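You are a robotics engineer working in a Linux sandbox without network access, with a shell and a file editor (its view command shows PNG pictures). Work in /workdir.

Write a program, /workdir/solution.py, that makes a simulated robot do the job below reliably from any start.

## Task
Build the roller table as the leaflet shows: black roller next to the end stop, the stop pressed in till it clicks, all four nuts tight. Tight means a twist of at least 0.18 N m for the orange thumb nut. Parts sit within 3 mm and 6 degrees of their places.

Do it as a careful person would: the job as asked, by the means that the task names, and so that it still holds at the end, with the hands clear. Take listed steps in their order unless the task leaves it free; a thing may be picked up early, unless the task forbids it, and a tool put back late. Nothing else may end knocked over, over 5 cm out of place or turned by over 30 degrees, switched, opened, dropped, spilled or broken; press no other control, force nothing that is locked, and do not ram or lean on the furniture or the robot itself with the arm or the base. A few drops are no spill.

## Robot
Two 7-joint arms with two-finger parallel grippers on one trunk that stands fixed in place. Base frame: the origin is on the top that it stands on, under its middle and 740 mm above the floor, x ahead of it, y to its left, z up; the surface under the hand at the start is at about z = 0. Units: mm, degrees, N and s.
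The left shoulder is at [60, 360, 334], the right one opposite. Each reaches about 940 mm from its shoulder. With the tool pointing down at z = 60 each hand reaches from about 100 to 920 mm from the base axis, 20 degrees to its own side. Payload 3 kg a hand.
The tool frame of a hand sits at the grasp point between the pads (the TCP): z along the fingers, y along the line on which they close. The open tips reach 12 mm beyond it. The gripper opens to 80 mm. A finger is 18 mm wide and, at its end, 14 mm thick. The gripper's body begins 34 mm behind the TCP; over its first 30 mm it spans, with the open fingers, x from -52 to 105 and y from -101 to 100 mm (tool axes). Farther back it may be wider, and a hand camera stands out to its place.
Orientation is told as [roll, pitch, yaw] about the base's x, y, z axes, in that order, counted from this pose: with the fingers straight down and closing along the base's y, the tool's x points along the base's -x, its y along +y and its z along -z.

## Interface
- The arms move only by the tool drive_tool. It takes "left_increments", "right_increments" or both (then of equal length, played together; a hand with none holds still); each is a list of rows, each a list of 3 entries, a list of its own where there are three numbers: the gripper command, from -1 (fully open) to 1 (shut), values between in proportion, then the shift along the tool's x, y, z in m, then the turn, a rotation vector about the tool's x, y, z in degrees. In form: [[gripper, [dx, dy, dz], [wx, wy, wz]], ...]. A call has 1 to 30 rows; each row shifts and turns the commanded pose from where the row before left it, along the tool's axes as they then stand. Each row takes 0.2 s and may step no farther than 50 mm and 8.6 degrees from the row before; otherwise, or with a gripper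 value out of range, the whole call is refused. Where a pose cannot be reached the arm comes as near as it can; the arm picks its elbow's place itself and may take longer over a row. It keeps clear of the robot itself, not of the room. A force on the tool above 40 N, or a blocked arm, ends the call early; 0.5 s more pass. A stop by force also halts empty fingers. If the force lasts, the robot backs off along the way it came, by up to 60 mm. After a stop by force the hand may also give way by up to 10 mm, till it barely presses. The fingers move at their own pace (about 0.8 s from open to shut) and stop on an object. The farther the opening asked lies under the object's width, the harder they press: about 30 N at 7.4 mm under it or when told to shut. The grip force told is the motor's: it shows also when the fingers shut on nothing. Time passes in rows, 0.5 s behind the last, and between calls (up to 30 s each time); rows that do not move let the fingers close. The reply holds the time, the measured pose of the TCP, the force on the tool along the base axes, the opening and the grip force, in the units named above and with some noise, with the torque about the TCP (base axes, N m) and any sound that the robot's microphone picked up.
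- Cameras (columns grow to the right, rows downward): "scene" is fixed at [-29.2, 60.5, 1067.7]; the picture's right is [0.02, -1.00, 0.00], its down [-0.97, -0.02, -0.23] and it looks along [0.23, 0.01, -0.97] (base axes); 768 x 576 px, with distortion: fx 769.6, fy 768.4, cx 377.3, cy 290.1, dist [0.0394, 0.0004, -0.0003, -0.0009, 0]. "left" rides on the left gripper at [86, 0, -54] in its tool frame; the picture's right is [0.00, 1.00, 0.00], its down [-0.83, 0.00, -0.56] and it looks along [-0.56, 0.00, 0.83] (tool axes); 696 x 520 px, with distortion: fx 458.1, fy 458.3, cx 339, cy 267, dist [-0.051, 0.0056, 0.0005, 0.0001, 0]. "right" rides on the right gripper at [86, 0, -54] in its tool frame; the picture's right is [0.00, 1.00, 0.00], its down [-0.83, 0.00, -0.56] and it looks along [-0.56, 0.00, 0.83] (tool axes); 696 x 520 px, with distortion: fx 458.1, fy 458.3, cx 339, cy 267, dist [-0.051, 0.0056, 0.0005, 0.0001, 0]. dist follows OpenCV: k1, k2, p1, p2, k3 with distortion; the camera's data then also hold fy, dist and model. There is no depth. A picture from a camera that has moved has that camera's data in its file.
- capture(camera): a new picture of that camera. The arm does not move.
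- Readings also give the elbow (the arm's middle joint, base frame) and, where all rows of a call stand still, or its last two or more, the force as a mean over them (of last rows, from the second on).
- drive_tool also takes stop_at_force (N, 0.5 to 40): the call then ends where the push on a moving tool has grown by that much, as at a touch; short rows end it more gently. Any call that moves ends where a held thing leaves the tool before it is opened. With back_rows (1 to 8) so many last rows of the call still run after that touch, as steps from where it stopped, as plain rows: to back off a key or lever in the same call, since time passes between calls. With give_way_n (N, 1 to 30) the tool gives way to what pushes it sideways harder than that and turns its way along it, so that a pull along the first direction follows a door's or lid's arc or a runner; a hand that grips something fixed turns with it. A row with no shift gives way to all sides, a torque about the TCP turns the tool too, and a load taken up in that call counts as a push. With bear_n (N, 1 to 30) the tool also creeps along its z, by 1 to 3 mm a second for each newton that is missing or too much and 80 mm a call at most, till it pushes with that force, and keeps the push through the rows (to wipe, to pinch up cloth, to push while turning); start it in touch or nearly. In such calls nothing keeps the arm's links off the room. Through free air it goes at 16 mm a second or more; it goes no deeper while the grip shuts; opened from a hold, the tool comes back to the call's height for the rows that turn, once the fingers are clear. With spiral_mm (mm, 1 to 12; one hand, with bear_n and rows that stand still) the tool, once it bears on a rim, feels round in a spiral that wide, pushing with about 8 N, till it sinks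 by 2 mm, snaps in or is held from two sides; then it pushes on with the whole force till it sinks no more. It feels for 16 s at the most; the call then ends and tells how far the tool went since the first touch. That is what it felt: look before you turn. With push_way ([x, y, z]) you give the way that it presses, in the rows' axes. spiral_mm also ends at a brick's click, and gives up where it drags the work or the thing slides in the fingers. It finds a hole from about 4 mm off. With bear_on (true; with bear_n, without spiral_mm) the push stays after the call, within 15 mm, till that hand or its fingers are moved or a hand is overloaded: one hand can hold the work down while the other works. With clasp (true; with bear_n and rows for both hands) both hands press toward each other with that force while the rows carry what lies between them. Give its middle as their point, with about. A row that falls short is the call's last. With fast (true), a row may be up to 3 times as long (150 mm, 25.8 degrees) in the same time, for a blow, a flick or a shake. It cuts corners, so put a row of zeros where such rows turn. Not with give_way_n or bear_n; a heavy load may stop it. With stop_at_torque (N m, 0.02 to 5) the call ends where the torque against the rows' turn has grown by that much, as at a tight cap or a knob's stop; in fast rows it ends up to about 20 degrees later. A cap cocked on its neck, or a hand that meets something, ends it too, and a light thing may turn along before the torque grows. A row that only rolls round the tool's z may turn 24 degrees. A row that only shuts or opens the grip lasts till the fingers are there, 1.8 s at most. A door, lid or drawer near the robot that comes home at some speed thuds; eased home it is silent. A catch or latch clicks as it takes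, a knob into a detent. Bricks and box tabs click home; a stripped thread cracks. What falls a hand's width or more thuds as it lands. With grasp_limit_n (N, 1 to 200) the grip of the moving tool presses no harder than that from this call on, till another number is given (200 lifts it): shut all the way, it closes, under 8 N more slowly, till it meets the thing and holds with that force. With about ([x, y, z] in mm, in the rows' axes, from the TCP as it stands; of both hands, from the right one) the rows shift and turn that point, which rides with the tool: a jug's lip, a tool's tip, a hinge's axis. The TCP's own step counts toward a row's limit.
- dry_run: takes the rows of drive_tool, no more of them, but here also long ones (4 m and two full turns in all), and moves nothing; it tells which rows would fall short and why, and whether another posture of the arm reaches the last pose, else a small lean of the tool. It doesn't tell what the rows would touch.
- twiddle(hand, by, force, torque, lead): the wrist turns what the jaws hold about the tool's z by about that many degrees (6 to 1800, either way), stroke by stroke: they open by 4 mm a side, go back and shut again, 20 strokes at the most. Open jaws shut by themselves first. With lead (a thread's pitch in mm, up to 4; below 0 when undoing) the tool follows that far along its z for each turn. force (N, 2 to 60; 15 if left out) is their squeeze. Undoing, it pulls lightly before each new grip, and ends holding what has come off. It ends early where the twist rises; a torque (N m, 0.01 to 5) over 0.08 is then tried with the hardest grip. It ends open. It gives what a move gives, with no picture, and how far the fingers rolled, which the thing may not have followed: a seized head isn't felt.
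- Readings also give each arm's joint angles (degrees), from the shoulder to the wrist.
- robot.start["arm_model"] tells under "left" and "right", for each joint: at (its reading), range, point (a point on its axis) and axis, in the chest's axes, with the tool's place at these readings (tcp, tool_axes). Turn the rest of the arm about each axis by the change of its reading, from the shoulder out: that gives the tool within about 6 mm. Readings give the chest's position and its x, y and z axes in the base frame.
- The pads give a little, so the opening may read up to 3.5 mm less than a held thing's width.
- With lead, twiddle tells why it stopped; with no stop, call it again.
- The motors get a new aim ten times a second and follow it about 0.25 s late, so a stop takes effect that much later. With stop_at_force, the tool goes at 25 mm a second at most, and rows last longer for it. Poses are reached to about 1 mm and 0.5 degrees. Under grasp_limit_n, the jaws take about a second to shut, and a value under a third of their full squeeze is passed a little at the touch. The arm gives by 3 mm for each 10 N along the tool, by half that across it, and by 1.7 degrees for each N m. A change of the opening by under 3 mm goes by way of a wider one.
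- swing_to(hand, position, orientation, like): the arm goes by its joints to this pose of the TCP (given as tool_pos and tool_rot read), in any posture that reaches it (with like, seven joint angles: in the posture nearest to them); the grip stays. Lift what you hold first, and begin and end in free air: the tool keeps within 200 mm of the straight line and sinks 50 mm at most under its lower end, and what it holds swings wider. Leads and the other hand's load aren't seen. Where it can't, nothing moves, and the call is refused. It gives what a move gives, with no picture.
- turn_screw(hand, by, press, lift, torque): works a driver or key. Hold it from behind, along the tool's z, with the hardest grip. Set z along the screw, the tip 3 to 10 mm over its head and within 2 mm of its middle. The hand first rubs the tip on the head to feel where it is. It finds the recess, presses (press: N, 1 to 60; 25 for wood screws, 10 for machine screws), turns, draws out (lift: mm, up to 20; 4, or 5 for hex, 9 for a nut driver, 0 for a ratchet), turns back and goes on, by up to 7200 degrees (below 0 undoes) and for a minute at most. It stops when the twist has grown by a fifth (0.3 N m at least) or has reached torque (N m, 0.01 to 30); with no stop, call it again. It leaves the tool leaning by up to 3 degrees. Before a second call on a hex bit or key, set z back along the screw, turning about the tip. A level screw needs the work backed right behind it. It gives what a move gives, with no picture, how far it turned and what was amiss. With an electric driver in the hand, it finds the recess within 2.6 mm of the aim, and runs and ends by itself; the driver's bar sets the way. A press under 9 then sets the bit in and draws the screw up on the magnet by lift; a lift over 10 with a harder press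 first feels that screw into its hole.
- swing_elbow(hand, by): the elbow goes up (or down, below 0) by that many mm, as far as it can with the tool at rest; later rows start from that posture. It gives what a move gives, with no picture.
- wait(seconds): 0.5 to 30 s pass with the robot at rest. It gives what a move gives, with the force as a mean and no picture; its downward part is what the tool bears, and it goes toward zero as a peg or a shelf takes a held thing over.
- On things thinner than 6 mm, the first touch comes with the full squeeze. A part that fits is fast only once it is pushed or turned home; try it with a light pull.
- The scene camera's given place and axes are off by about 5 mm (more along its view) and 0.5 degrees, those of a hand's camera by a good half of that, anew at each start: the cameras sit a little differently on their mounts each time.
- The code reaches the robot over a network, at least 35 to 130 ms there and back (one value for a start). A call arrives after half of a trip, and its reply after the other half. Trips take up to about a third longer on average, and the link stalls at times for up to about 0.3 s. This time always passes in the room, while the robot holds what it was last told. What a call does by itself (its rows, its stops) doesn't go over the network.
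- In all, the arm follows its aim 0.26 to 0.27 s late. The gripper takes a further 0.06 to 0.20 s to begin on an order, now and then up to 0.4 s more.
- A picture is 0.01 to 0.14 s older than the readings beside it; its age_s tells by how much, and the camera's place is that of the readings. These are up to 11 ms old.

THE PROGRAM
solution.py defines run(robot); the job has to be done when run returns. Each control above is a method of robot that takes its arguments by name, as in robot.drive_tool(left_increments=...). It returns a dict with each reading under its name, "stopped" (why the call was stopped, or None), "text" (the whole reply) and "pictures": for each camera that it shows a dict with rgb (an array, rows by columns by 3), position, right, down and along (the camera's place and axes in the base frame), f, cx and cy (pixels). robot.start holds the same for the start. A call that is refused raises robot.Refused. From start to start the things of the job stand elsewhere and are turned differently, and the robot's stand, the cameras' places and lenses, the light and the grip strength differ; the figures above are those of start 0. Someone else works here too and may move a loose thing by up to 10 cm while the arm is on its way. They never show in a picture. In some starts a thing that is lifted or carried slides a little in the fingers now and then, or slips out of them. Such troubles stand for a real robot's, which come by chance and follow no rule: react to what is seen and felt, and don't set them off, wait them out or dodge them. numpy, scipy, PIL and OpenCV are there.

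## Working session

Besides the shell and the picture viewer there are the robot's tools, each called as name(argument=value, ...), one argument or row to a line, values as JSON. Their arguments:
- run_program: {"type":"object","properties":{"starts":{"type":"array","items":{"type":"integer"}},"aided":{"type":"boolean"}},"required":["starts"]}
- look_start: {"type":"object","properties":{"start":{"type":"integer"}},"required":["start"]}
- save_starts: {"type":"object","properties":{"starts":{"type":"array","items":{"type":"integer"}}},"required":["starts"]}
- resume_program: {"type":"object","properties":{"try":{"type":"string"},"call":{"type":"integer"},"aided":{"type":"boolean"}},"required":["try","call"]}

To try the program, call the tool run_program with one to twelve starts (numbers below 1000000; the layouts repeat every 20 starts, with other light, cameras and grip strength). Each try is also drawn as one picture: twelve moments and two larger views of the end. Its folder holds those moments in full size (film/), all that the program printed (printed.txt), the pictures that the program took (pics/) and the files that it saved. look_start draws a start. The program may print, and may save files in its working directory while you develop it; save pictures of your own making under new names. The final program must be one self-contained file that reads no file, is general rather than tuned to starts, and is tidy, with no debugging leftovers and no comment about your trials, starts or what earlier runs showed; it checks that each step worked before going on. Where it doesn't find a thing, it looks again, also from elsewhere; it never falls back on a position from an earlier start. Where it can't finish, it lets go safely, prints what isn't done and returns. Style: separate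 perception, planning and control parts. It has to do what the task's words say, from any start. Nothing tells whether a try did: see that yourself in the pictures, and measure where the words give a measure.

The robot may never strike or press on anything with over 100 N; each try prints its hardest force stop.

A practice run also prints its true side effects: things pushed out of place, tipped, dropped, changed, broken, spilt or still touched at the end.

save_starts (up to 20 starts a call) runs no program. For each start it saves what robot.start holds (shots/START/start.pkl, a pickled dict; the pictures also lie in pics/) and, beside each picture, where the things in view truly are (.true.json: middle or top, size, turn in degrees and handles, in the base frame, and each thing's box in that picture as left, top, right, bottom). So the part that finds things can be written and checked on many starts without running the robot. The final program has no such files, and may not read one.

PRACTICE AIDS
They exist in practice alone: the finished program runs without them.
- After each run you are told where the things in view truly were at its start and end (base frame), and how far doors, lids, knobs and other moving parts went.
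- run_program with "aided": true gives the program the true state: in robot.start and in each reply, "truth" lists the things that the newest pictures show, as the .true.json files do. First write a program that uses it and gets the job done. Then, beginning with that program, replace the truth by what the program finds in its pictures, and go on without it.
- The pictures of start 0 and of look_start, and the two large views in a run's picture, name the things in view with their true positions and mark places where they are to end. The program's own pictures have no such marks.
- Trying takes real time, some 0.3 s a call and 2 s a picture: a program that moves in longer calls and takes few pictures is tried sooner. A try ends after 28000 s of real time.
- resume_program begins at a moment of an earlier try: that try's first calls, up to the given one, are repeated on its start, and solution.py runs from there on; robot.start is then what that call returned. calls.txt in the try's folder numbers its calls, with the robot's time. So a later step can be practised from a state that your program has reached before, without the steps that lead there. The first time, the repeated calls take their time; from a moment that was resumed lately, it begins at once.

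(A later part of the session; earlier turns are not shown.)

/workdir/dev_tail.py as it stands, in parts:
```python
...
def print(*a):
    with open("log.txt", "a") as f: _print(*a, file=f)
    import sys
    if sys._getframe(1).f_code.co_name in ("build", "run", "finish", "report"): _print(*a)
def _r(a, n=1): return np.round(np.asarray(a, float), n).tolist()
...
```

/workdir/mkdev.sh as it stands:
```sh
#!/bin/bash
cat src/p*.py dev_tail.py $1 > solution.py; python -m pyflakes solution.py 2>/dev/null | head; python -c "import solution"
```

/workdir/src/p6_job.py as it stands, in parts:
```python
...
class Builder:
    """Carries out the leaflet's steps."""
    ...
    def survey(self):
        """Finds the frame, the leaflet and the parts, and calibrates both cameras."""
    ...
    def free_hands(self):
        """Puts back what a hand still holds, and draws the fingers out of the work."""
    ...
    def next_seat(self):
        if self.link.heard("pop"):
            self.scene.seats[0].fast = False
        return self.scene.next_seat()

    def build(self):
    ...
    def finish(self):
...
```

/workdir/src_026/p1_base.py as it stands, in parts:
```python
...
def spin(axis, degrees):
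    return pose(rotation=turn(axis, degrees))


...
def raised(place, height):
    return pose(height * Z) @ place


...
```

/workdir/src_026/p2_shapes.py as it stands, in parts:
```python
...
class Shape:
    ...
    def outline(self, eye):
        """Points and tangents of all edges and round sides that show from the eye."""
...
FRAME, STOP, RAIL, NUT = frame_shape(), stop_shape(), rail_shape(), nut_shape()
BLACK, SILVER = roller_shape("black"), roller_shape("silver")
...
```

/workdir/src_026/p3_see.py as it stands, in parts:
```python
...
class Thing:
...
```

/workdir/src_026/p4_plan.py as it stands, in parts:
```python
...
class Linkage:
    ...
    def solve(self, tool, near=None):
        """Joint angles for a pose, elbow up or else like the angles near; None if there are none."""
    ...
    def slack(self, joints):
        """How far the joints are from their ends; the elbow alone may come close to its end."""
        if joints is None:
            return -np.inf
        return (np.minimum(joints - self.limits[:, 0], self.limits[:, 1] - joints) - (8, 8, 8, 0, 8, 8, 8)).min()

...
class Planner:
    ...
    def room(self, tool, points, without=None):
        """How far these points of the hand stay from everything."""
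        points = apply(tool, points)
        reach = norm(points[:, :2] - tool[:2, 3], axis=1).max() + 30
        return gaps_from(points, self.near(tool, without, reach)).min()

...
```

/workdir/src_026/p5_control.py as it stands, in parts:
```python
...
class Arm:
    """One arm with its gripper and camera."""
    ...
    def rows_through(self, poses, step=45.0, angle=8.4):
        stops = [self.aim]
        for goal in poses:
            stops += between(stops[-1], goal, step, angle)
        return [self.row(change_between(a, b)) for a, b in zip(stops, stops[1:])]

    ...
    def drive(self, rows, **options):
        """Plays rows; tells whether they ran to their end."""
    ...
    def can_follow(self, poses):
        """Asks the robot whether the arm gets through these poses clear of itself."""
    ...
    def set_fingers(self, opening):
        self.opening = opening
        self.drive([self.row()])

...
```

run_program(
  starts=[42,43,25,26],
)

```text
start 42: the program ran to its end; ended at 1055 s after 552 calls; force stops 0; side effects: none; picture: runs/026_start42/film.png
truly, at the start (base frame, mm): roller table frame middle [251.0, 135.0, 36.0], turned -83.0 degrees; silver roller middle [257.0, 548.0, 21.0], turned -90.0 degrees; silver roller middle [256.0, 484.0, 21.0], turned -90.0 degrees; silver roller middle [256.0, 420.0, 21.0], turned -90.0 degrees; silver roller middle [256.0, 356.0, 21.0], turned -90.0 degrees; silver roller middle [230.0, -76.0, 21.0], turned -90.0 degrees; black brake roller middle [230.0, -136.0, 21.0], turned -90.0 degrees; purple guide rail middle [322.0, 451.0, 14.0], turned -90.0 degrees; purple guide rail middle [329.0, -176.0, 14.0], turned -90.0 degrees; orange thumb nut middle [205.0, -231.0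, 16.0], turned -90.0 degrees; orange thumb nut middle [205.0, -286.0, 16.0], turned -90.0 degrees; orange thumb nut middle [261.0, -231.0, 16.0], turned -90.0 degrees; orange thumb nut middle [261.0, -286.0, 16.0], turned -90.0 degrees; pink end stop middle [233.0, -182.0, 33.0], turned -90.0 degrees; leaflet middle [535.0, 199.0, 133.0], turned -79.0 degrees; left parts board of the roller table middle [256.0, 452.0, 8.0], turned -90.0 degrees
truly, at the end (base frame, mm): roller table frame middle [249.0, 126.0, 36.0], turned -84.0 degrees; silver roller middle [236.0, 240.0, 41.0], turned -84.0 degrees; silver roller middle [242.0, 200.0, 41.0], turned -84.0 degrees; silver roller middle [246.0, 160.0, 41.0], turned -84.0 degrees; silver roller middle [250.0, 121.0, 41.0], turned -83.0 degrees; silver roller middle [254.0, 80.0, 41.0], turned -84.0 degrees; black brake roller middle [258.0, 41.0, 41.0], turned -84.0 degrees; purple guide rail middle [291.0, 146.0, 56.0], turned -84.0 degrees; purple guide rail middle [204.0, 135.0, 56.0], turned -84.0 degrees; orange thumb nut middle [282.0, 225.0, 69.0], turned -115.0 degrees; orange thumb nut middle [213.0, 56.0, 69.0], turned -121.0 degrees; orange thumb nut middle [300.0, 66.0, 69.0], turned -116.0 degrees; orange thumb nut middle [195.0, 215.0, 69.0], turned -124.0 degrees; pink end stop middle [263.0, -1.0, 55.0], turned -84.0 degrees; left parts board of the roller table middle [256.0, 453.0, 8.0], turned -90.0 degrees; green cloth middle [458.0, -706.0, 15.0]
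The roller table is built.

start 43: the program ran to its end; ended at 1063 s after 534 calls; force stops 0; side effects: none; picture: runs/026_start43/film.png
truly, at the start (base frame, mm): roller table frame middle [256.0, 143.0, 36.0], turned -85.0 degrees; silver roller middle [251.0, 552.0, 21.0], turned -88.0 degrees; silver roller middle [254.0, 488.0, 21.0], turned -88.0 degrees; silver roller middle [257.0, 424.0, 21.0], turned -88.0 degrees; silver roller middle [260.0, 360.0, 21.0], turned -88.0 degrees; silver roller middle [230.0, -76.0, 21.0], turned -90.0 degrees; black brake roller middle [230.0, -136.0, 21.0], turned -90.0 degrees; purple guide rail middle [321.0, 459.0, 14.0], turned -88.0 degrees; purple guide rail middle [329.0, -176.0, 14.0], turned -90.0 degrees; orange thumb nut middle [205.0, -231.0, 16.0], turned -90.0 degrees; orange thumb nut middle [205.0, -286.0, 16.0], turned -90.0 degrees; orange thumb nut middle [261.0, -231.0, 16.0], turned -90.0 degrees; orange thumb nut middle [261.0, -286.0, 16.0], turned -90.0 degrees; pink end stop middle [233.0, -182.0, 33.0], turned -90.0 degrees; leaflet middle [497.0, 226.0, 133.0], turned -96.0 degrees
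truly, at the end (base frame, mm): roller table frame middle [254.0, 137.0, 36.0], turned -86.0 degrees; silver roller middle [246.0, 251.0, 41.0], turned -86.0 degrees; silver roller middle [249.0, 210.0, 41.0], turned -86.0 degrees; silver roller middle [252.0, 171.0, 41.0], turned -86.0 degrees; silver roller middle [255.0, 131.0, 41.0], turned -86.0 degrees; silver roller middle [257.0, 91.0, 41.0], turned -86.0 degrees; black brake roller middle [261.0, 51.0, 41.0], turned -86.0 degrees; purple guide rail middle [298.0, 154.0, 56.0], turned -86.0 degrees; purple guide rail middle [210.0, 147.0, 56.0], turned -86.0 degrees; orange thumb nut middle [291.0, 234.0, 69.0], turned -121.0 degrees; orange thumb nut middle [216.0, 68.0, 69.0], turned -122.0 degrees; orange thumb nut middle [303.0, 74.0, 69.0], turned -113.0 degrees; orange thumb nut middle [204.0, 227.0, 69.0], turned -110.0 degrees; pink end stop middle [264.0, 9.0, 55.0], turned -86.0 degrees; left parts board of the roller table middle [255.0, 455.0, 8.0], turned -88.0 degrees; green cloth middle [458.0, -706.0, 15.0]
The roller table is built.

start 25: the program ran to its end; ended at 1297 s after 629 calls; force stops 0; side effects: none; picture: runs/026_start25/film.png
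truly, at the start (base frame, mm): roller table frame middle [265.0, 136.0, 36.0], turned -86.0 degrees; silver roller middle [289.0, 538.0, 21.0], turned -93.0 degrees; silver roller middle [285.0, 474.0, 21.0], turned -93.0 degrees; silver roller middle [282.0, 410.0, 21.0], turned -93.0 degrees; silver roller middle [279.0, 346.0, 21.0], turned -93.0 degrees; silver roller middle [238.0, -76.0, 21.0], turned -88.0 degrees; black brake roller middle [240.0, -136.0, 21.0], turned -88.0 degrees; purple guide rail middle [350.0, 439.0, 14.0], turned -93.0 degrees; purple guide rail middle [341.0, -172.0, 14.0], turned -88.0 degrees; orange thumb nut middle [219.0, -232.0, 16.0], turned -88.0 degrees; orange thumb nut middle [222.0, -287.0, 16.0], turned -88.0 degrees; orange thumb nut middle [275.0, -229.0, 16.0], turned -88.0 degrees; orange thumb nut middle [277.0, -284.0, 16.0], turned -88.0 degrees; pink end stop middle [245.0, -182.0, 33.0], turned -88.0 degrees; leaflet middle [522.0, 118.0, 133.0], turned -94.0 degrees; right parts board of the roller table middle [275.0, -174.0, 8.0], turned -88.0 degrees
truly, at the end (base frame, mm): roller table frame middle [265.0, 132.0, 36.0], turned -87.0 degrees; silver roller middle [258.0, 246.0, 41.0], turned -86.0 degrees; silver roller middle [260.0, 205.0, 41.0], turned -87.0 degrees; silver roller middle [262.0, 166.0, 41.0], turned -87.0 degrees; silver roller middle [266.0, 126.0, 41.0], turned 93.0 degrees; silver roller middle [267.0, 86.0, 41.0], turned -87.0 degrees; black brake roller middle [270.0, 46.0, 41.0], turned -86.0 degrees; purple guide rail middle [307.0, 149.0, 56.0], turned -87.0 degrees; purple guide rail middle [220.0, 142.0, 56.0], turned -87.0 degrees; orange thumb nut middle [303.0,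 228.0, 69.0], turned -91.0 degrees; orange thumb nut middle [225.0, 63.0, 69.0], turned -112.0 degrees; orange thumb nut middle [313.0, 69.0, 69.0], turned -112.0 degrees; orange thumb nut middle [215.0, 223.0, 69.0], turned -86.0 degrees; pink end stop middle [273.0, 4.0, 55.0], turned -86.0 degrees; left parts board of the roller table middle [284.0, 442.0, 8.0], turned -93.0 degrees; green cloth middle [458.0, -706.0, 15.0]
silver roller: the silver roller slipped out of the fingers
nut: the nut slipped out of the fingers
The roller table is built.

start 26: the program ran to its end; ended at 1072 s after 548 calls; force stops 0; side effects: none; picture: runs/026_start26/film.png
truly, at the start (base frame, mm): roller table frame middle [310.0, 143.0, 36.0], turned -94.0 degrees; silver roller middle [283.0, 543.0, 21.0], turned -88.0 degrees; silver roller middle [286.0, 479.0, 21.0], turned -88.0 degrees; silver roller middle [289.0, 415.0, 21.0], turned -88.0 degrees; silver roller middle [292.0, 351.0, 21.0], turned -88.0 degrees; silver roller middle [230.0, -76.0, 21.0], turned -90.0 degrees; black brake roller middle [230.0, -136.0, 21.0], turned -90.0 degrees; purple guide rail middle [353.0, 450.0, 14.0], turned -88.0 degrees; purple guide rail middle [329.0, -176.0, 14.0], turned -90.0 degrees; orange thumb nut middle [205.0, -231.0, 16.0], turned -90.0 degrees; orange thumb nut middle [205.0, -286.0, 16.0], turned -90.0 degrees; orange thumb nut middle [261.0, -231.0, 16.0], turned -90.0 degrees; orange thumb nut middle [261.0, -286.0, 16.0], turned -90.0 degrees; pink end stop middle [233.0, -182.0, 33.0], turned -90.0 degrees; leaflet middle [502.0, 85.0, 133.0], turned -89.0 degrees
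truly, at the end (base frame, mm): roller table frame middle [309.0, 141.0, 36.0], turned -95.0 degrees; silver roller middle [319.0, 255.0, 41.0], turned -95.0 degrees; silver roller middle [316.0, 214.0, 41.0], turned -95.0 degrees; silver roller middle [313.0, 175.0, 41.0], turned -95.0 degrees; silver roller middle [308.0, 135.0, 41.0], turned -95.0 degrees; silver roller middle [306.0, 95.0, 41.0], turned -95.0 degrees; black brake roller middle [303.0, 55.0, 41.0], turned -95.0 degrees; purple guide rail middle [355.0, 150.0, 56.0], turned -95.0 degrees; purple guide rail middle [267.0, 158.0, 56.0], turned -94.0 degrees; orange thumb nut middle [361.0, 231.0, 69.0], turned -126.0 degrees; orange thumb nut middle [273.0, 238.0, 69.0], turned -133.0 degrees; orange thumb nut middle [348.0, 72.0, 69.0], turned -129.0 degrees; orange thumb nut middle [260.0, 79.0, 69.0], turned -123.0 degrees; pink end stop middle [299.0, 13.0, 55.0], turned -95.0 degrees; left parts board of the roller table middle [288.0, 446.0, 8.0], turned -88.0 degrees; green cloth middle [458.0, -706.0, 15.0]
The roller table is built.
```

```bash
cd /workdir; python sm3.py 026_start25 | cut -c1-260; cat nuts.py; python nuts.py 026_start42 026_start43 026_start25 026_start26; python sm2.py 026_start42 | cut -c1-150
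```

```text
##### 026_start25

34 end st: R<12,5>c2[-0,25,3] INS
50 black : R<25,-4.5>c3[-0,-10,-178] INS
65 silver: L<25,-4.5>c3[0,-0,-178] INS
84 silver: L<25,-4.5>c9[0,20,-3] INS !91 silver roller slipped out of fingers [102 stray ([341.1,268.8,12.6],[0,-0,1],120) 5] L<66,5.2>c10[-0,-12,-150] [131 stray ([241.3,-136.8,21.2],[-0,-0,1],2) 4] R<25,-4.5>c6[-12,10,0] INS
145 silver: L<25,-4.5>c7[-0,20,-3] INS
163 silver: L<25,-4.5>c6[0,20,-3] INS
179 silver: L<25,-4.5>c4[-0,30,-3] INS
194 rail: L<18,-3.5>c2[-0,15,87] INS
210 rail: R<18,-3.5>c1[-0,10,92] INS
228 nut: R<25.5,-7.5>c4[-0,20,30] R<25.5,-7.5>c1[-0,0,-178] INS
331 nut: R<25.5,-7.5>c5[0,35,30] R<25.5,-7.5>c1[-0,0,-178] INS
405 nut: R<25.5,-7.5>c6[0,40,41] R<25.5,-7.5>c1[-0,0,-178] INS
483 nut: R<25.5,-7.5>c4[0,25,15] R<25.5,-7.5>c1[-0,0,-178] INS !505 nut slipped out of fingers [517 stray ([423.4,-172.6,10.5],[0.05,0,1],-164) 5] R<25.5,-7.5>c1[0,-3,-164] INS !629 The roller table is built.
import re,sys
for run in sys.argv[1:]:
    on=False
    for l in open(f'runs/{run}/log.txt'):
        if l.startswith('== '):
            on=l.startswith('== tighten'); 
            if on: print('\n',run,'TIGHTEN',end=' ')
        m=re.match(r'#(\d+) \S+ (\w+) [lr](\d+) (.*?)\[.*?, .*?, (.*?)\] \[.*?, .*?, (.*?)\] F .* T (\S+) gap (\S+) q \[.*?\](.*)',l)
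        if not(on and m): continue
        n,kind,rows,opt,z,yaw,T,gap,rest=m.groups()
        if 'torque' in opt: print(f'|z{z} g{gap}'+(f' STOP {yaw}:{T}' if 'row' in rest else ''),end=' ')
        elif float(gap)<27 and kind=='wait': print(f'{float(T)*100:.0f}',end=',')
        elif float(gap)<27 and rows!='1': print(f'({float(T)*100:.0f})',end='')
        if 'heard' in l: print(rest,end='')
print()

 026_start42 TIGHTEN |z81.8 g25.3 |z81.3 g24.6 |z79.1 g23.5 |z79.1 g23.8 |z78.0 g24.5 |z76.2 g24.9 |z75.2 g24.9 |z76.1 g23.4 STOP -155.3:-0.12 (3)(-1)(18)(8)(9)(14)(11)(34)(33)(44)
 026_start42 TIGHTEN |z81.4 g24.8 |z81.2 g23.1 |z79.6 g24.9 |z78.6 g25.1 |z78.0 g23.6 |z76.2 g24.6 |z76.6 g25.1 |z76.1 g24.6 STOP 172.9:0.02 (7)(6)(13)(-6)(-1)(17)(13)(11)(30)(24)(28)(19)(40)(44)
 026_start42 TIGHTEN |z80.9 g25.0 |z80.1 g24.8 |z79.5 g23.5 |z79.7 g24.7 |z77.8 g24.7 |z75.9 g23.5 |z76.6 g24.8 |z77.2 g24.6 STOP 179.7:-0.03 (8)(12)(14)(7)(23)(21)(18)(26)(31)(33)
 026_start42 TIGHTEN |z82.6 g24.4 |z81.9 g23.3 |z80.1 g24.8 |z80.8 g24.9 |z80.0 g24.3 |z80.2 g23.7 |z80.0 g24.8 |z79.6 g25.1 |z80.2 g24.1 |z78.4 g23.5 |z78.2 g24.7 |z78.0 g25.2 |z79.0 g23.8 |z77.9 g23.7 |z77.3 g25.0 |z77.9 g25.2 |z76.7 g23.6 |z77.2 g24.2 |z76.8 g25.3 |z75.3 g23.7 |z76.3 g24.5 STOP 166.1:-0.07 (10)(4)(0)(14)(13)(16)(16)(18)(20)(29)(27)(28)(20)(24)(51)
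 026_start43 TIGHTEN |z79.6 g24.9 |z80.1 g23.5 |z79.8 g24.4 |z78.8 g25.0 |z77.6 g25.1 |z77.6 g24.2 |z76.3 g23.4 |z76.3 g23.7 STOP -162.4:-0.11 (15)(15)(21)(23)(32)(34)(27)
 026_start43 TIGHTEN |z82.0 g24.8 |z80.5 g24.0 |z79.1 g23.8 |z78.2 g25.0 |z78.0 g24.2 |z77.6 g23.9 |z76.3 g25.3 |z75.9 g25.3 STOP 176.5:-0.06 (5)(10)(14)(10)(18)(26)(21)(25)(13)(5)(6)(-3)(-12)(17)(36)(36)(28)
 026_start43 TIGHTEN |z81.5 g24.8 |z79.5 g24.8 |z80.1 g23.5 |z78.7 g24.9 |z78.7 g24.6 |z76.9 g23.7 |z75.9 g24.7 |z76.7 g25.0 STOP 179.4:-0.07 (8)(11)(11)(9)(20)(12)(25)(25)(26)(37)(31)
 026_start43 TIGHTEN |z82.4 g24.8 |z82.0 g24.7 |z80.4 g23.5 |z80.6 g23.5 |z80.7 g24.3 |z79.8 g24.8 |z79.8 g24.9 |z79.6 g25.1 |z78.9 g24.7 |z79.1 g23.9 |z79.5 g23.5 |z79.3 g24.0 |z78.4 g24.7 |z77.8 g25.2 |z78.3 g25.2 |z77.0 g25.1 |z77.0 g24.2 |z77.3 g23.7 |z76.9 g23.5 |z76.8 g23.4 |z75.9 g23.9 |z76.4 g24.7 STOP 129.9:-0.02 (0)(5)(10)(13)(10)(11)(0)(15)(20)(14)(18)(36)(27)
 026_start25 TIGHTEN |z79.3 g24.5 |z79.5 g23.3 |z78.7 g23.5 |z79.2 g23.8 STOP 91.9:0.04 (-2)(8)(5)(5)(4)(3)(2)(2)(1)(3)(-3)(-1)(1)(1)(1)(2)(1)(4)(2)(2)|z77.7 g23.5 |z76.7 g23.7 |z76.7 g24.5 |z75.9 g24.8 STOP 149.9:-0.05 (9)(5)(10)(15)(21)(20)(18)(31)(26)(24)(25)(31)(12)(16)(10)(-1)(-14)(-15)(15)(32)
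 026_start25 TIGHTEN |z83.4 g23.4 |z80.0 g25.1 |z79.6 g25.0 |z79.7 g23.4 |z77.6 g25.3 |z78.1 g24.5 |z76.8 g23.9 |z75.7 g23.9 STOP 179.9:0.05 (13)(18)(19)(26)(27)(28)(30)(32)(50)
 026_start25 TIGHTEN |z81.7 g25.0 |z79.9 g23.7 |z79.1 g24.5 |z79.6 g25.0 |z77.5 g23.8 |z76.4 g25.0 |z76.7 g25.4 |z76.5 g23.7 STOP 166.7:-0.11 (7)(14)(18)(19)(19)(26)(26)(27)(25)(34)(47)
 026_start25 TIGHTEN |z80.9 g23.7 |z82.1 g24.8 |z79.8 g24.9 |z80.6 g23.6 |z80.6 g24.8 |z79.0 g24.9 |z79.3 g23.7 |z78.6 g25.2 |z80.0 g24.8 |z77.9 g23.6 |z77.7 g25.1 |z78.5 g24.9 |z78.2 g23.6 |z76.7 g25.0 |z77.0 g25.3 |z76.4 g23.6 |z76.4 g24.9 |z76.1 g25.0 STOP 165.1:-0.03 (7)(6)(14)(13)(5)(-3)(-6)(15)(14)(21)(21)(16)(37)(33)(10)(42)(49)
 026_start26 TIGHTEN |z80.6 g24.6 |z80.5 g23.5 |z80.1 g25.1 |z78.6 g24.9 |z78.4 g23.7 |z76.5 g24.9 |z77.3 g25.0 |z76.1 g23.5 STOP 159.6:-0.01 (7)(6)(13)(8)(16)(15)(14)(28)(31)(21)(27)(22)(26)(39)(50)
 026_start26 TIGHTEN |z82.0 g23.6 |z81.6 g24.4 |z81.2 g24.9 |z81.3 g25.2 |z80.4 g25.4 |z80.1 g25.1 |z80.3 g24.4 |z79.5 g23.4 |z79.4 g23.8 |z78.7 g24.2 |z78.9 g24.8 |z78.8 g25.3 |z78.4 g25.4 |z78.7 g25.1 |z78.3 g24.6 |z77.7 g23.5 |z77.6 g23.1 |z77.2 g24.3 |z76.8 g24.8 |z75.9 g25.1 |z76.4 g25.3 |z77.2 g24.9 STOP -4.4:-0.06 (9)(9)(20)(21)(18)(20)(26)(31)(27)(28)(17)(17)
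 026_start26 TIGHTEN |z81.6 g24.9 |z81.0 g25.3 |z79.2 g25.0 |z79.4 g23.6 |z77.8 g24.1 |z77.0 g25.1 |z76.0 g25.2 |z76.6 g25.1 STOP -147.1:-0.09 (7)(8)(9)(15)(11)(8)(3)(-5)(-12)(23)(17)(21)(25)(30)(42)
 026_start26 TIGHTEN |z80.6 g24.1 |z80.5 g25.2 |z79.9 g23.6 |z78.6 g25.0 |z77.6 g25.3 |z76.8 g23.7 |z76.3 g25.0 |z75.9 g25.1 STOP 167.1:0.07 (10)(18)(7)(13)(19)(16)(16)(20)(16)(12)(8)(0)(-4)(-3)(23)(24)(41)(34)
##### 026_start42

38 end stop R t30 x1 l0 hand(0.2,-0.1,0.4,0|0.8) h1.5
53 black R t-10 x9 l16 hand(1.3,-0.2,-0.4,-0|0.61) h19.1 h-0.6
70 silver R t15 x11 l8 hand(-0.3,0.0,0.4,1|0.83) h4.9
84 silver L t25 x19 l0 hand(-0.1,-0.2,0.3,1|0.83) h0.4 fr(1.7,-0.3,-0.2|0.88,280)
101 silver L t25 x19 l0 hand(-0.1,-0.5,0.7,1|0.77) h19.5 h0.3 fr(1.6,-0.2,-0.1|0.86,293)
117 silver L t30 x2 l8 hand(-0.2,-0.3,0.0,1|0.67) h10.3 h-0.2
135 silver L t30 x19 l16 hand(-0.0,-0.2,0.7,-1|0.79) h13.6 h0.8 fr(1.7,-0.1,-0.1|0.91,218)
151 rail L t20 x-2 l0 hand(0.1,-0.0,0.0,-0|0.63) h3.3
165 rail R t10 x-3 l0 hand(0.4,-0.1,0.4,-0|0.7) h0.5 fr(0.0,-0.1,0.1|1.0,6) fr(0.0,-0.1,0.1|1.0,6)
182 nut R t25 x2 l0 R t0 x0 l0 hand(0.7,-0.1,-0.4,1|0.63) h5.6
211 tighten  straddle right 306.0
259 nut R t35 x2 l0 R t0 x0 l0 hand(-0.6,-0.2,0.4,2|0.62) fr(0.3,-0.1,-0.5|0.86,29) h6.4 fr(0.1,-0.2,0.2|0.93,59)
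290 tighten  straddle right 300.0
342 nut R t40 x2 l0 R t0 x0 l0 hand(1.0,-0.0,-0.6,1|0.61) h7.6 h5.3 fr(1.2,-0.5,-0.1|0.99,129)
372 tighten  straddle right 300.0
419 nut R t30 x2 l0 R t0 x0 l0 hand(0.5,-0.1,-0.2,1|0.66) fr(0.8,-0.4,-0.6|0.8,40) h5.6 fr(-0.6,0.4,0.3|0.96,24)
447 tighten  fr(0.4,-0.3,-0.3|0.85,34) straddle right 102.0 !552 The roller table is built.
```

View /workdir/runs/026_start25/film.png

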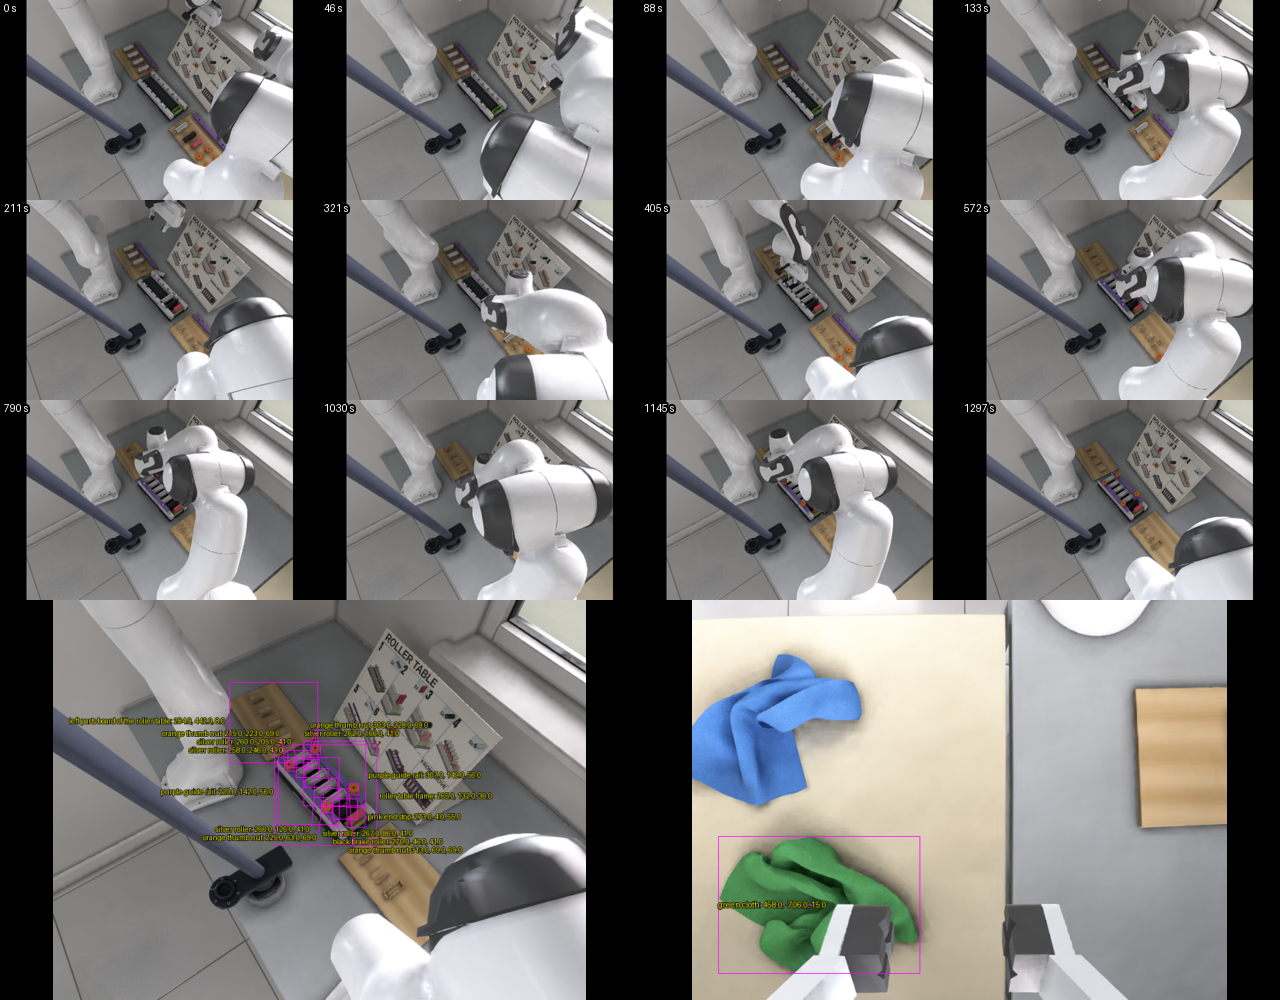

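```bash
cd /workdir && cat > x7.py <<'E'

# ---- practice harness: lets parts fall tumbling while they are carried
import os as _os
_START = int(_os.getcwd().split('start')[-1]) if 'start' in _os.getcwd() else 0
DROP = {STOP: 1, BLACK: 0, SILVER: 0, RAIL: 1, NUT: 1}; SKIP = (BLACK, SILVER); SKIP_TIGHTEN = True
_follow = Arm.follow; _S = dict(armed=False, rng=np.random.default_rng(_START), done=set())
def _follow2(self, poses, step=45.0, **o):
    if self.load and _S['armed'] and len(poses) > 5 and (self.load.shape is not NUT or _B[0].transfer.seat[2, 3] > 50 or _S['rng'].random() < .3):
        _S['armed'] = False; rng = _S['rng']; pl = _B[0].planner
        k = int(np.clip(rng.uniform(0.1, 0.7) * len(poses), 1, len(poses) - 2)); _follow(self, poses[:k], step)
        for _ in range(60):
            t = raised(self.aim, rng.uniform(0, 60)) @ spin(X, rng.choice((-1, 1)) * rng.uniform(35, 65)); up = raised(self.aim, (t - self.aim)[2, 3])
            if pl.room(t, self.outline()) > 8 and self.linkage.slack(self.linkage.solve(t)) > 3 and self.can_follow([up, t]): break
        else: t = up = self.aim
        _follow(self, [up, t]); w = self.load.shape.width; self.set_fingers(w + 14); self.drive(self.rows_through([raised(t, 30), raised(up, 30)])); self.set_fingers(0)
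        print('DROP', self.load.shape.name, _r(t[:3, 3], 0)); _print('DROP', self.load.shape.name, _r(t[:3, 3], 0))
        poses = [self.aim]
    return _follow(self, poses, step, **o)
Arm.follow = _follow2
_bi = Builder.build_in
def _bi2(self, seat):
    if seat.shape in SKIP:
        seat.part = Thing(seat.shape, self.scene.frame.place @ seat.place); seat.fast = True; return
    if id(seat) not in _S['done']:
        _S['done'].add(id(seat)); _S['armed'] = _S['rng'].random() < DROP[seat.shape]
    _bi(self, seat)
    if seat.shape is NUT and SKIP_TIGHTEN: seat.fast = True
Builder.build_in = _bi2
def run(robot):
    b = Builder(robot); b.survey(); b.survey = lambda: None
    for _ in range(4):
        try: b.build(); break
        except Mishap as m:
            seat = b.scene.next_seat(); print('SKIP', seat.shape.name, m)
            if seat.shape is RAIL: break
            seat.part = Thing(seat.shape, b.scene.frame.place @ seat.place); seat.fast = True
            try: b.free_hands()
            except Mishap: pass
    b.finish(); print('end')
TRIES = 4
E
./mkdev.sh x7.py
```

```text
(no output)
```

run_program(
  starts=[0,1,8],
)

```text
start 0: the program ran to its end; ended at 1282 s after 482 calls; force stops 0; side effects: none; picture: runs/027_start0/film.png
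truly, at the start (base frame, mm): roller table frame middle [297.0, 126.0, 36.0], turned -90.0 degrees; silver roller middle [271.0, 537.0, 21.0], turned -90.0 degrees; silver roller middle [270.0, 473.0, 21.0], turned -90.0 degrees; silver roller middle [270.0, 409.0, 21.0], turned -90.0 degrees; silver roller middle [270.0, 345.0, 21.0], turned -90.0 degrees; silver roller middle [232.0, -79.0, 21.0], turned -90.0 degrees; black brake roller middle [232.0, -139.0, 21.0], turned -90.0 degrees; purple guide rail middle [336.0, 441.0, 14.0], turned -90.0 degrees; purple guide rail middle [330.0, -180.0, 14.0], turned -90.0 degrees; orange thumb nut middle [206.0, -234.0, 16.0], turned -90.0 degrees; orange thumb nut middle [206.0, -289.0, 16.0], turned -90.0 degrees; orange thumb nut middle [262.0, -234.0, 16.0], turned -90.0 degrees; orange thumb nut middle [262.0, -289.0, 16.0], turned -90.0 degrees; pink end stop middle [234.0, -185.0, 33.0], turned -90.0 degrees; leaflet middle [513.0, 252.0, 133.0], turned -93.0 degrees; right parts board of the roller table middle [264.0, -179.0, 8.0], turned -90.0 degrees
truly, at the end (base frame, mm): roller table frame middle [297.0, 125.0, 36.0], turned -90.0 degrees; silver roller middle [271.0, 537.0, 21.0], turned -90.0 degrees; silver roller middle [270.0, 473.0, 21.0], turned -90.0 degrees; silver roller middle [270.0, 409.0, 21.0], turned -90.0 degrees; silver roller middle [270.0, 345.0, 21.0], turned -90.0 degrees; silver roller middle [231.0, -80.0, 21.0], turned -91.0 degrees; black brake roller middle [231.0, -140.0, 21.0], turned -91.0 degrees; purple guide rail middle [341.0, 139.0, 56.0], turned -91.0 degrees; purple guide rail middle [253.0, 140.0, 56.0], turned -91.0 degrees; orange thumb nut middle [340.0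, 59.0, 75.0], turned 96.0 degrees; orange thumb nut middle [252.0, 60.0, 75.0], turned 175.0 degrees; orange thumb nut middle [342.0, 219.0, 75.0], turned 56.0 degrees; orange thumb nut middle [219.0, -213.0, 16.0], turned -88.0 degrees; pink end stop middle [296.0, -3.0, 55.0], turned 90.0 degrees; left parts board of the roller table middle [270.0, 441.0, 8.0], turned -90.0 degrees; green cloth middle [458.0, -706.0, 15.0]
DROP end stop [235.0, -185.0, 133.0]
end stop: the end stop slipped out of the fingers
end stop: the right hand was stopped on its way
end stop: the right hand was stopped on its way
end stop: the end stop does not click
SKIP end stop the end stop does not click
DROP rail [336.0, 438.0, 99.0]
rail: the rail slipped out of the fingers
DROP rail [332.0, -187.0, 106.0]
rail: the rail slipped out of the fingers
DROP nut [329.0, -180.0, 85.0]
nut: the nut slipped out of the fingers
DROP nut [265.0, -292.0, 115.0]
nut: the nut slipped out of the fingers
DROP nut [263.0, -210.0, 111.0]
nut: the nut slipped out of the fingers
nut: the right hand was stopped on its way
nut: the right hand was stopped on its way
nut: no nut can be reached
nut: no nut can be reached
nut: no nut can be reached
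nut: no nut can be reached
SKIP nut no nut can be reached
end

start 1: the program ran to its end; ended at 1588 s after 725 calls; force stops 0; side effects: none; picture: runs/027_start1/film.png
truly, at the start (base frame, mm): roller table frame middle [283.0, 136.0, 36.0], turned -91.0 degrees; silver roller middle [289.0, 537.0, 21.0], turned -89.0 degrees; silver roller middle [290.0, 473.0, 21.0], turned -89.0 degrees; silver roller middle [291.0, 409.0, 21.0], turned -89.0 degrees; silver roller middle [293.0, 345.0, 21.0], turned -89.0 degrees; silver roller middle [230.0, -76.0, 21.0], turned -90.0 degrees; black brake roller middle [230.0, -136.0, 21.0], turned -90.0 degrees; purple guide rail middle [357.0, 442.0, 14.0], turned -89.0 degrees; purple guide rail middle [329.0, -176.0, 14.0], turned -90.0 degrees; orange thumb nut middle [205.0, -231.0, 16.0], turned -90.0 degrees; orange thumb nut middle [205.0, -286.0, 16.0], turned -90.0 degrees; orange thumb nut middle [261.0, -231.0, 16.0], turned -90.0 degrees; orange thumb nut middle [261.0, -286.0, 16.0], turned -90.0 degrees; pink end stop middle [233.0, -182.0, 33.0], turned -90.0 degrees; leaflet middle [544.0, 137.0, 133.0], turned -90.0 degrees; right parts board of the roller table middle [263.0, -176.0, 8.0], turned -90.0 degrees
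truly, at the end (base frame, mm): roller table frame middle [283.0, 136.0, 36.0], turned -92.0 degrees; silver roller middle [289.0, 537.0, 21.0], turned -89.0 degrees; silver roller middle [290.0, 473.0, 21.0], turned -89.0 degrees; silver roller middle [261.0, 408.0, 21.0], turned -89.0 degrees; silver roller middle [293.0, 345.0, 21.0], turned -89.0 degrees; silver roller middle [232.0, -78.0, 21.0], turned -91.0 degrees; black brake roller middle [231.0, -138.0, 21.0], turned -91.0 degrees; purple guide rail middle [328.0, 149.0, 56.0], turned -92.0 degrees; purple guide rail middle [240.0, 151.0, 56.0], turned -92.0 degrees; orange thumb nut middle [325.0, 69.0, 75.0], turned 139.0 degrees; orange thumb nut middle [237.0, 71.0, 75.0], turned -4.0 degrees; orange thumb nut middle [329.0, 229.0, 75.0], turned -5.0 degrees; pink end stop middle [279.0, 8.0, 55.0], turned -92.0 degrees; left parts board of the roller table middle [291.0, 441.0, 8.0], turned -89.0 degrees; green cloth middle [458.0, -706.0, 15.0]; blue cloth middle [242.0, -758.0, 18.0]
DROP end stop [276.0, -58.0, 105.0]
end stop: the end stop slipped out of the fingers
end stop: the end stop slipped out of the fingers
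end stop: the end stop does not click
end stop: the end stop does not click
SKIP end stop the end stop does not click
DROP rail [377.0, 309.0, 147.0]
rail: the rail slipped out of the fingers
DROP rail [338.0, -152.0, 118.0]
rail: the rail slipped out of the fingers
DROP nut [343.0, -110.0, 129.0]
nut: the nut slipped out of the fingers
DROP nut [328.0, -175.0, 121.0]
nut: the nut slipped out of the fingers
nut: the nut slipped out of the fingers
DROP nut [310.0, -53.0, 166.0]
nut: the nut slipped out of the fingers
nut: no nut can be reached
nut: no nut can be reached
nut: no nut can be reached
nut: no nut can be reached
SKIP nut no nut can be reached
end

start 8: the program ran to its end; ended at 1504 s after 624 calls; force stops 0; side effects: none; picture: runs/027_start8/film.png
truly, at the start (base frame, mm): roller table frame middle [296.0, 133.0, 36.0], turned -104.0 degrees; silver roller middle [256.0, 484.0, 21.0], turned -86.0 degrees; silver roller middle [260.0, 420.0, 21.0], turned -86.0 degrees; silver roller middle [264.0, 356.0, 21.0], turned -86.0 degrees; silver roller middle [230.0, -76.0, 21.0], turned -90.0 degrees; black brake roller middle [230.0, -136.0, 21.0], turned -90.0 degrees; purple guide rail middle [324.0, 456.0, 14.0], turned -86.0 degrees; purple guide rail middle [329.0, -176.0, 14.0], turned -90.0 degrees; orange thumb nut middle [205.0, -231.0, 16.0], turned -90.0 degrees; orange thumb nut middle [205.0, -286.0, 16.0], turned -90.0 degrees; orange thumb nut middle [261.0, -231.0, 16.0], turned -90.0 degrees; orange thumb nut middle [261.0, -286.0, 16.0], turned -90.0 degrees; pink end stop middle [233.0, -182.0, 33.0], turned -90.0 degrees; leaflet middle [517.0, 216.0, 133.0], turned -88.0 degrees; right parts board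 of the roller table middle [263.0, -176.0, 8.0], turned -90.0 degrees; left parts board of the roller table middle [258.0, 452.0, 8.0], turned -86.0 degrees
truly, at the end (base frame, mm): roller table frame middle [296.0, 133.0, 36.0], turned -104.0 degrees; silver roller middle [256.0, 484.0, 21.0], turned -86.0 degrees; silver roller middle [260.0, 420.0, 21.0], turned -86.0 degrees; silver roller middle [264.0, 356.0, 21.0], turned -86.0 degrees; silver roller middle [234.0, -75.0, 21.0], turned -90.0 degrees; black brake roller middle [234.0, -135.0, 21.0], turned -90.0 degrees; purple guide rail middle [257.0, 157.0, 56.0], turned -104.0 degrees; purple guide rail middle [342.0, 135.0, 56.0], turned -104.0 degrees; orange thumb nut middle [361.0, 213.0, 75.0], turned 75.0 degrees; orange thumb nut middle [276.0, 234.0, 75.0], turned 148.0 degrees; orange thumb nut middle [322.0, 58.0, 75.0], turned 10.0 degrees; orange thumb nut middle [237.0, 79.0, 75.0], turned -44.0 degrees; pink end stop middle [265.0, 8.0, 55.0], turned -104.0 degrees; left parts board of the roller table middle [258.0, 452.0, 8.0], turned -86.0 degrees; green cloth middle [458.0, -706.0, 15.0]; blue cloth middle [241.0, -758.0, 18.0]
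DROP end stop [263.0, -91.0, 135.0]
end stop: the end stop slipped out of the fingers
end stop: the left hand was stopped on its way
DROP rail [341.0, -153.0, 136.0]
rail: the rail slipped out of the fingers
DROP rail [324.0, 454.0, 109.0]
rail: the rail slipped out of the fingers
DROP nut [329.0, -175.0, 100.0]
nut: the nut slipped out of the fingers
DROP nut [382.0, 81.0, 122.0]
nut: the nut slipped out of the fingers
nut: the nut slipped out of the fingers
nut: the nut is no longer where it was
DROP nut [262.0, -286.0, 85.0]
nut: the nut slipped out of the fingers
DROP nut [330.0, -175.0, 117.0]
nut: the nut slipped out of the fingers
end
```

```bash
cd /workdir; ls; wc -l src/*.py; python sm3.py 027_start0 027_start1 027_start8 | cut -c1-220 | head -150
```

```text
cal.pkl
camu.py
dev_tail.py
dv.py
e1.py
e2.py
e3.py
ef.py
exp_fine.py
exp_head.py
geo.py
head.py
kin.py
lf.py
lg.sh
mk.sh
mkdev.sh
mont.py
nuts.py
pics
pr.sh
rect.py
runs
shots
sm.py
sm2.py
sm3.py
solution.py
src
src_014
src_020
src_021
src_023
src_026
start0
stray_dev.py
strays.py
sub.py
sus2.py
sus3.py
sus_dev.py
t1.py
t2.py
t3.py
t4.py
t5.py
tall.py
tplan.py
tstray.py
v.py
why.py
x1.py
x2.py
x3.py
x4.py
x5.py
x6.py
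x7.py
x8.py
   92 src/p1_base.py
  256 src/p2_shapes.py
  579 src/p3_see.py
  424 src/p4_plan.py
  145 src/p5_control.py
  432 src/p6_job.py
 1928 total
##### 027_start0

28 end st: R<12,5>c2[-0,30,2] INS DROP [49 stray ([239.9,-196.5,18.8],[-0.14,0.98,0.11],-131) 4] R<46,-4.5>c19[-11,43,131] !55 right hand was stopped on its way [65 stray ([240.6,-199,18.9],[-0.13,0.99,0.08],-131) 4] R<4
136 rail: L<18,-3.5>c2[0,20,90] INS DROP [159 stray ([384.8,442.9,6.3],[0,-0,1],90) 5] L<18,-2.5>c5[-0,12,90] [180 stray ([336.9,440.3,14.2],[-0,0,1],90) 5] L<18,-3.5>c2[0,20,90] INS
194 rail: R<18,-3.5>c1[0,10,90] INS DROP [218 stray ([357.7,-181.3,12.5],[0.04,0.21,0.98],101) 5] R<18,-2.5>c2[12,-2,101] [241 stray ([480.7,-180.2,6],[0,-0,1],90) 5] R<18,-3.5>c0[-0,-0,90] INS
255 nut: R<25.5,-7.5>c4[0,25,38] R<25.5,-7.5>c1[0,-0,120] INS DROP [288 stray ([235,-230.6,10.9],[-0.1,-0,-0.99],-166) 4] R<25.5,-2.5>c12[0,-26,-166] [309 stray None 5] R<25.5,-7.5>c6[-0,35,45] L<25.5,-7.5>c0[-0,-0,-120]
340 nut: R<25.5,-7.5>c5[0,30,30] DROP [368 stray ([332.9,-151.9,18],[-0,0,1],-34) 5] [376 stray ([315,-245.4,20.5],[1,-0,-0],99) 5] R<25.5,-7.5>c1[0,-0,131] INS
392 nut: R<25.5,-4>c10[0,50,105] DROP [414 stray ([221.5,-214.6,12.2],[-0.11,-0,-0.99],-161) 4] R<25.5,-2.5>c17[4,-26,-133] !418 right hand was stopped on its way [429 stray ([220.4,-213.7,12.4],[0.11,0,-0.99],29) 4] R<2
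472 nut: !472 no nut can be reached !474 no nut can be reached !476 no nut can be reached !478 no nut can be reached !478 SKIP nut no nut can be reached !482 end
##### 027_start1

28 end st: R<12,5>c2[-0,30,0] INS DROP [51 stray ([308.6,-32.8,17.4],[-0.14,0.99,0.01],-93) 5] L<50,-4.5>c1[-0,8,-93] !59 end stop slipped out of fingers [71 stray ([405.1,-96.7,5.2],[-0.01,1,0.02],-180) 5] R<46,-4.5>c6[
144 rail: L<18,-3.5>c1[0,-10,-89] INS DROP [171 stray ([403.9,305.6,6.1],[-0,-0,1],91) 5] L<18,-1.0>c9[-0,12,91] [192 stray ([356,442.5,14.1],[-0,0,1],91) 5] L<18,-3.5>c1[-0,-10,-89] INS
208 rail: R<18,-3.5>c1[0,10,90] INS DROP [232 stray ([369,-147.1,6.2],[0,0,1],89) 5] R<18,-1.0>c16[13,-23,84] [259 stray ([357.5,443.5,14.2],[0,-0,1],91) 5] L<18,-3.5>c2[0,20,-89] INS
273 nut: R<25.5,-7.5>c4[0,25,15] R<25.5,-7.5>c1[-0,-0,-150] INS DROP R<25.5,-7.5>c5[0,35,45] L<25.5,-7.5>c0[-0,0,-30] INS
356 nut: R<25.5,-7.5>c5[-0,30,21] R<25.5,-7.5>c1[-0,-0,-150] INS DROP [396 stray ([291.8,-171.3,19.9],[-1,-0,0],123) 5] R<25.5,-4>c4[9,-0,-162] [444 stray ([327.6,-173.2,19.6],[1,-0.01,0.01],138) 5] R<25.5,-4>c10[1,50,-8
485 nut: R<25.5,-7.5>c8[-0,40,-11] !494 nut slipped out of fingers [504 stray ([286,-223.8,15.6],[-0,0,1],19) 4] R<25.5,-7.5>c4[-0,15,4] [549 stray ([328,-178.3,17.5],[-0,0,1],-13) 5] R<25.5,-7.5>c1[-0,-0,-148] INS DROP 
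634 nut: !634 no nut can be reached !666 no nut can be reached !692 no nut can be reached !722 no nut can be reached !722 SKIP nut no nut can be reached !725 end
##### 027_start8

35 end st: R<12,5>c3[-0,30,1] INS DROP [59 stray ([308.5,-117.3,21.9],[0.38,0.93,0.01],0) 5] L<46,-3.0>c18[-11,-23,94] !67 left hand was stopped on its way [80 stray ([307.8,-117.5,21.5],[-0.38,0.93,0.01],180) 5] L<50,-4
149 rail: R<18,-3.5>c1[0,10,90] INS DROP [175 stray ([385.8,-150,6.1],[0,-0,1],81) 5] R<18,-3.5>c1[-0,-0,81] INS
190 rail: L<18,-3.5>c4[0,25,94] INS DROP [219 stray ([357,451.4,11.7],[-0.04,0.18,0.98],82) 5] L<18,-3.5>c8[-10,-2,-98] [245 stray ([480.9,-175.4,6.1],[-0,0,1],-90) 5] R<18,-3.5>c0[-0,-0,90] INS
259 nut: R<25.5,-7.5>c4[0,25,-0] R<25.5,-7.5>c1[0,0,60] INS DROP [296 stray ([324.3,-214.9,20.3],[-0.64,-0,0.77],-36) 5] R<25.5,-7.5>c2[-0,50,-36] [317 stray ([327.1,-175.9,17.7],[-0,-0,1],-46) 5] R<25.5,-7.5>c1[0,0,59] 
332 nut: R<25.5,-7.5>c6[0,35,52] L<25.5,-7.5>c0[-0,0,-15] INS DROP [373 stray ([421.4,-91.7,12.4],[-0.7,0,0.71],128) 5] L<25.5,-4>c4[2,37,167] !380 nut slipped out of fingers [396 stray ([431,-95.2,9.8],[0,-0,1],173) 5] 
430 nut: R<25.5,-7.5>c5[0,30,15] DROP [452 stray ([294.5,-254,11.5],[-0.14,0,-0.99],179) 4] R<25.5,-4>c10[-0,-24,179] [473 stray ([330.1,-170,19.8],[1,-0,0],89) 5] R<25.5,-4>c10[0,50,-91] [500 stray ([330.1,-131,17.9],[-
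515 nut: R<25.5,-7.5>c7[0,40,30] R<25.5,-7.5>c1[0,0,75] INS DROP [554 stray ([519.9,-110.7,4.7],[-0.02,0,-1],-39) 5] L<25.5,-4>c13[-1,49,-175] [584 stray ([483.2,-137,12.2],[-1,-0.01,-0],81) 5] R<25.5,-4>c11[-1,50,180] [
```

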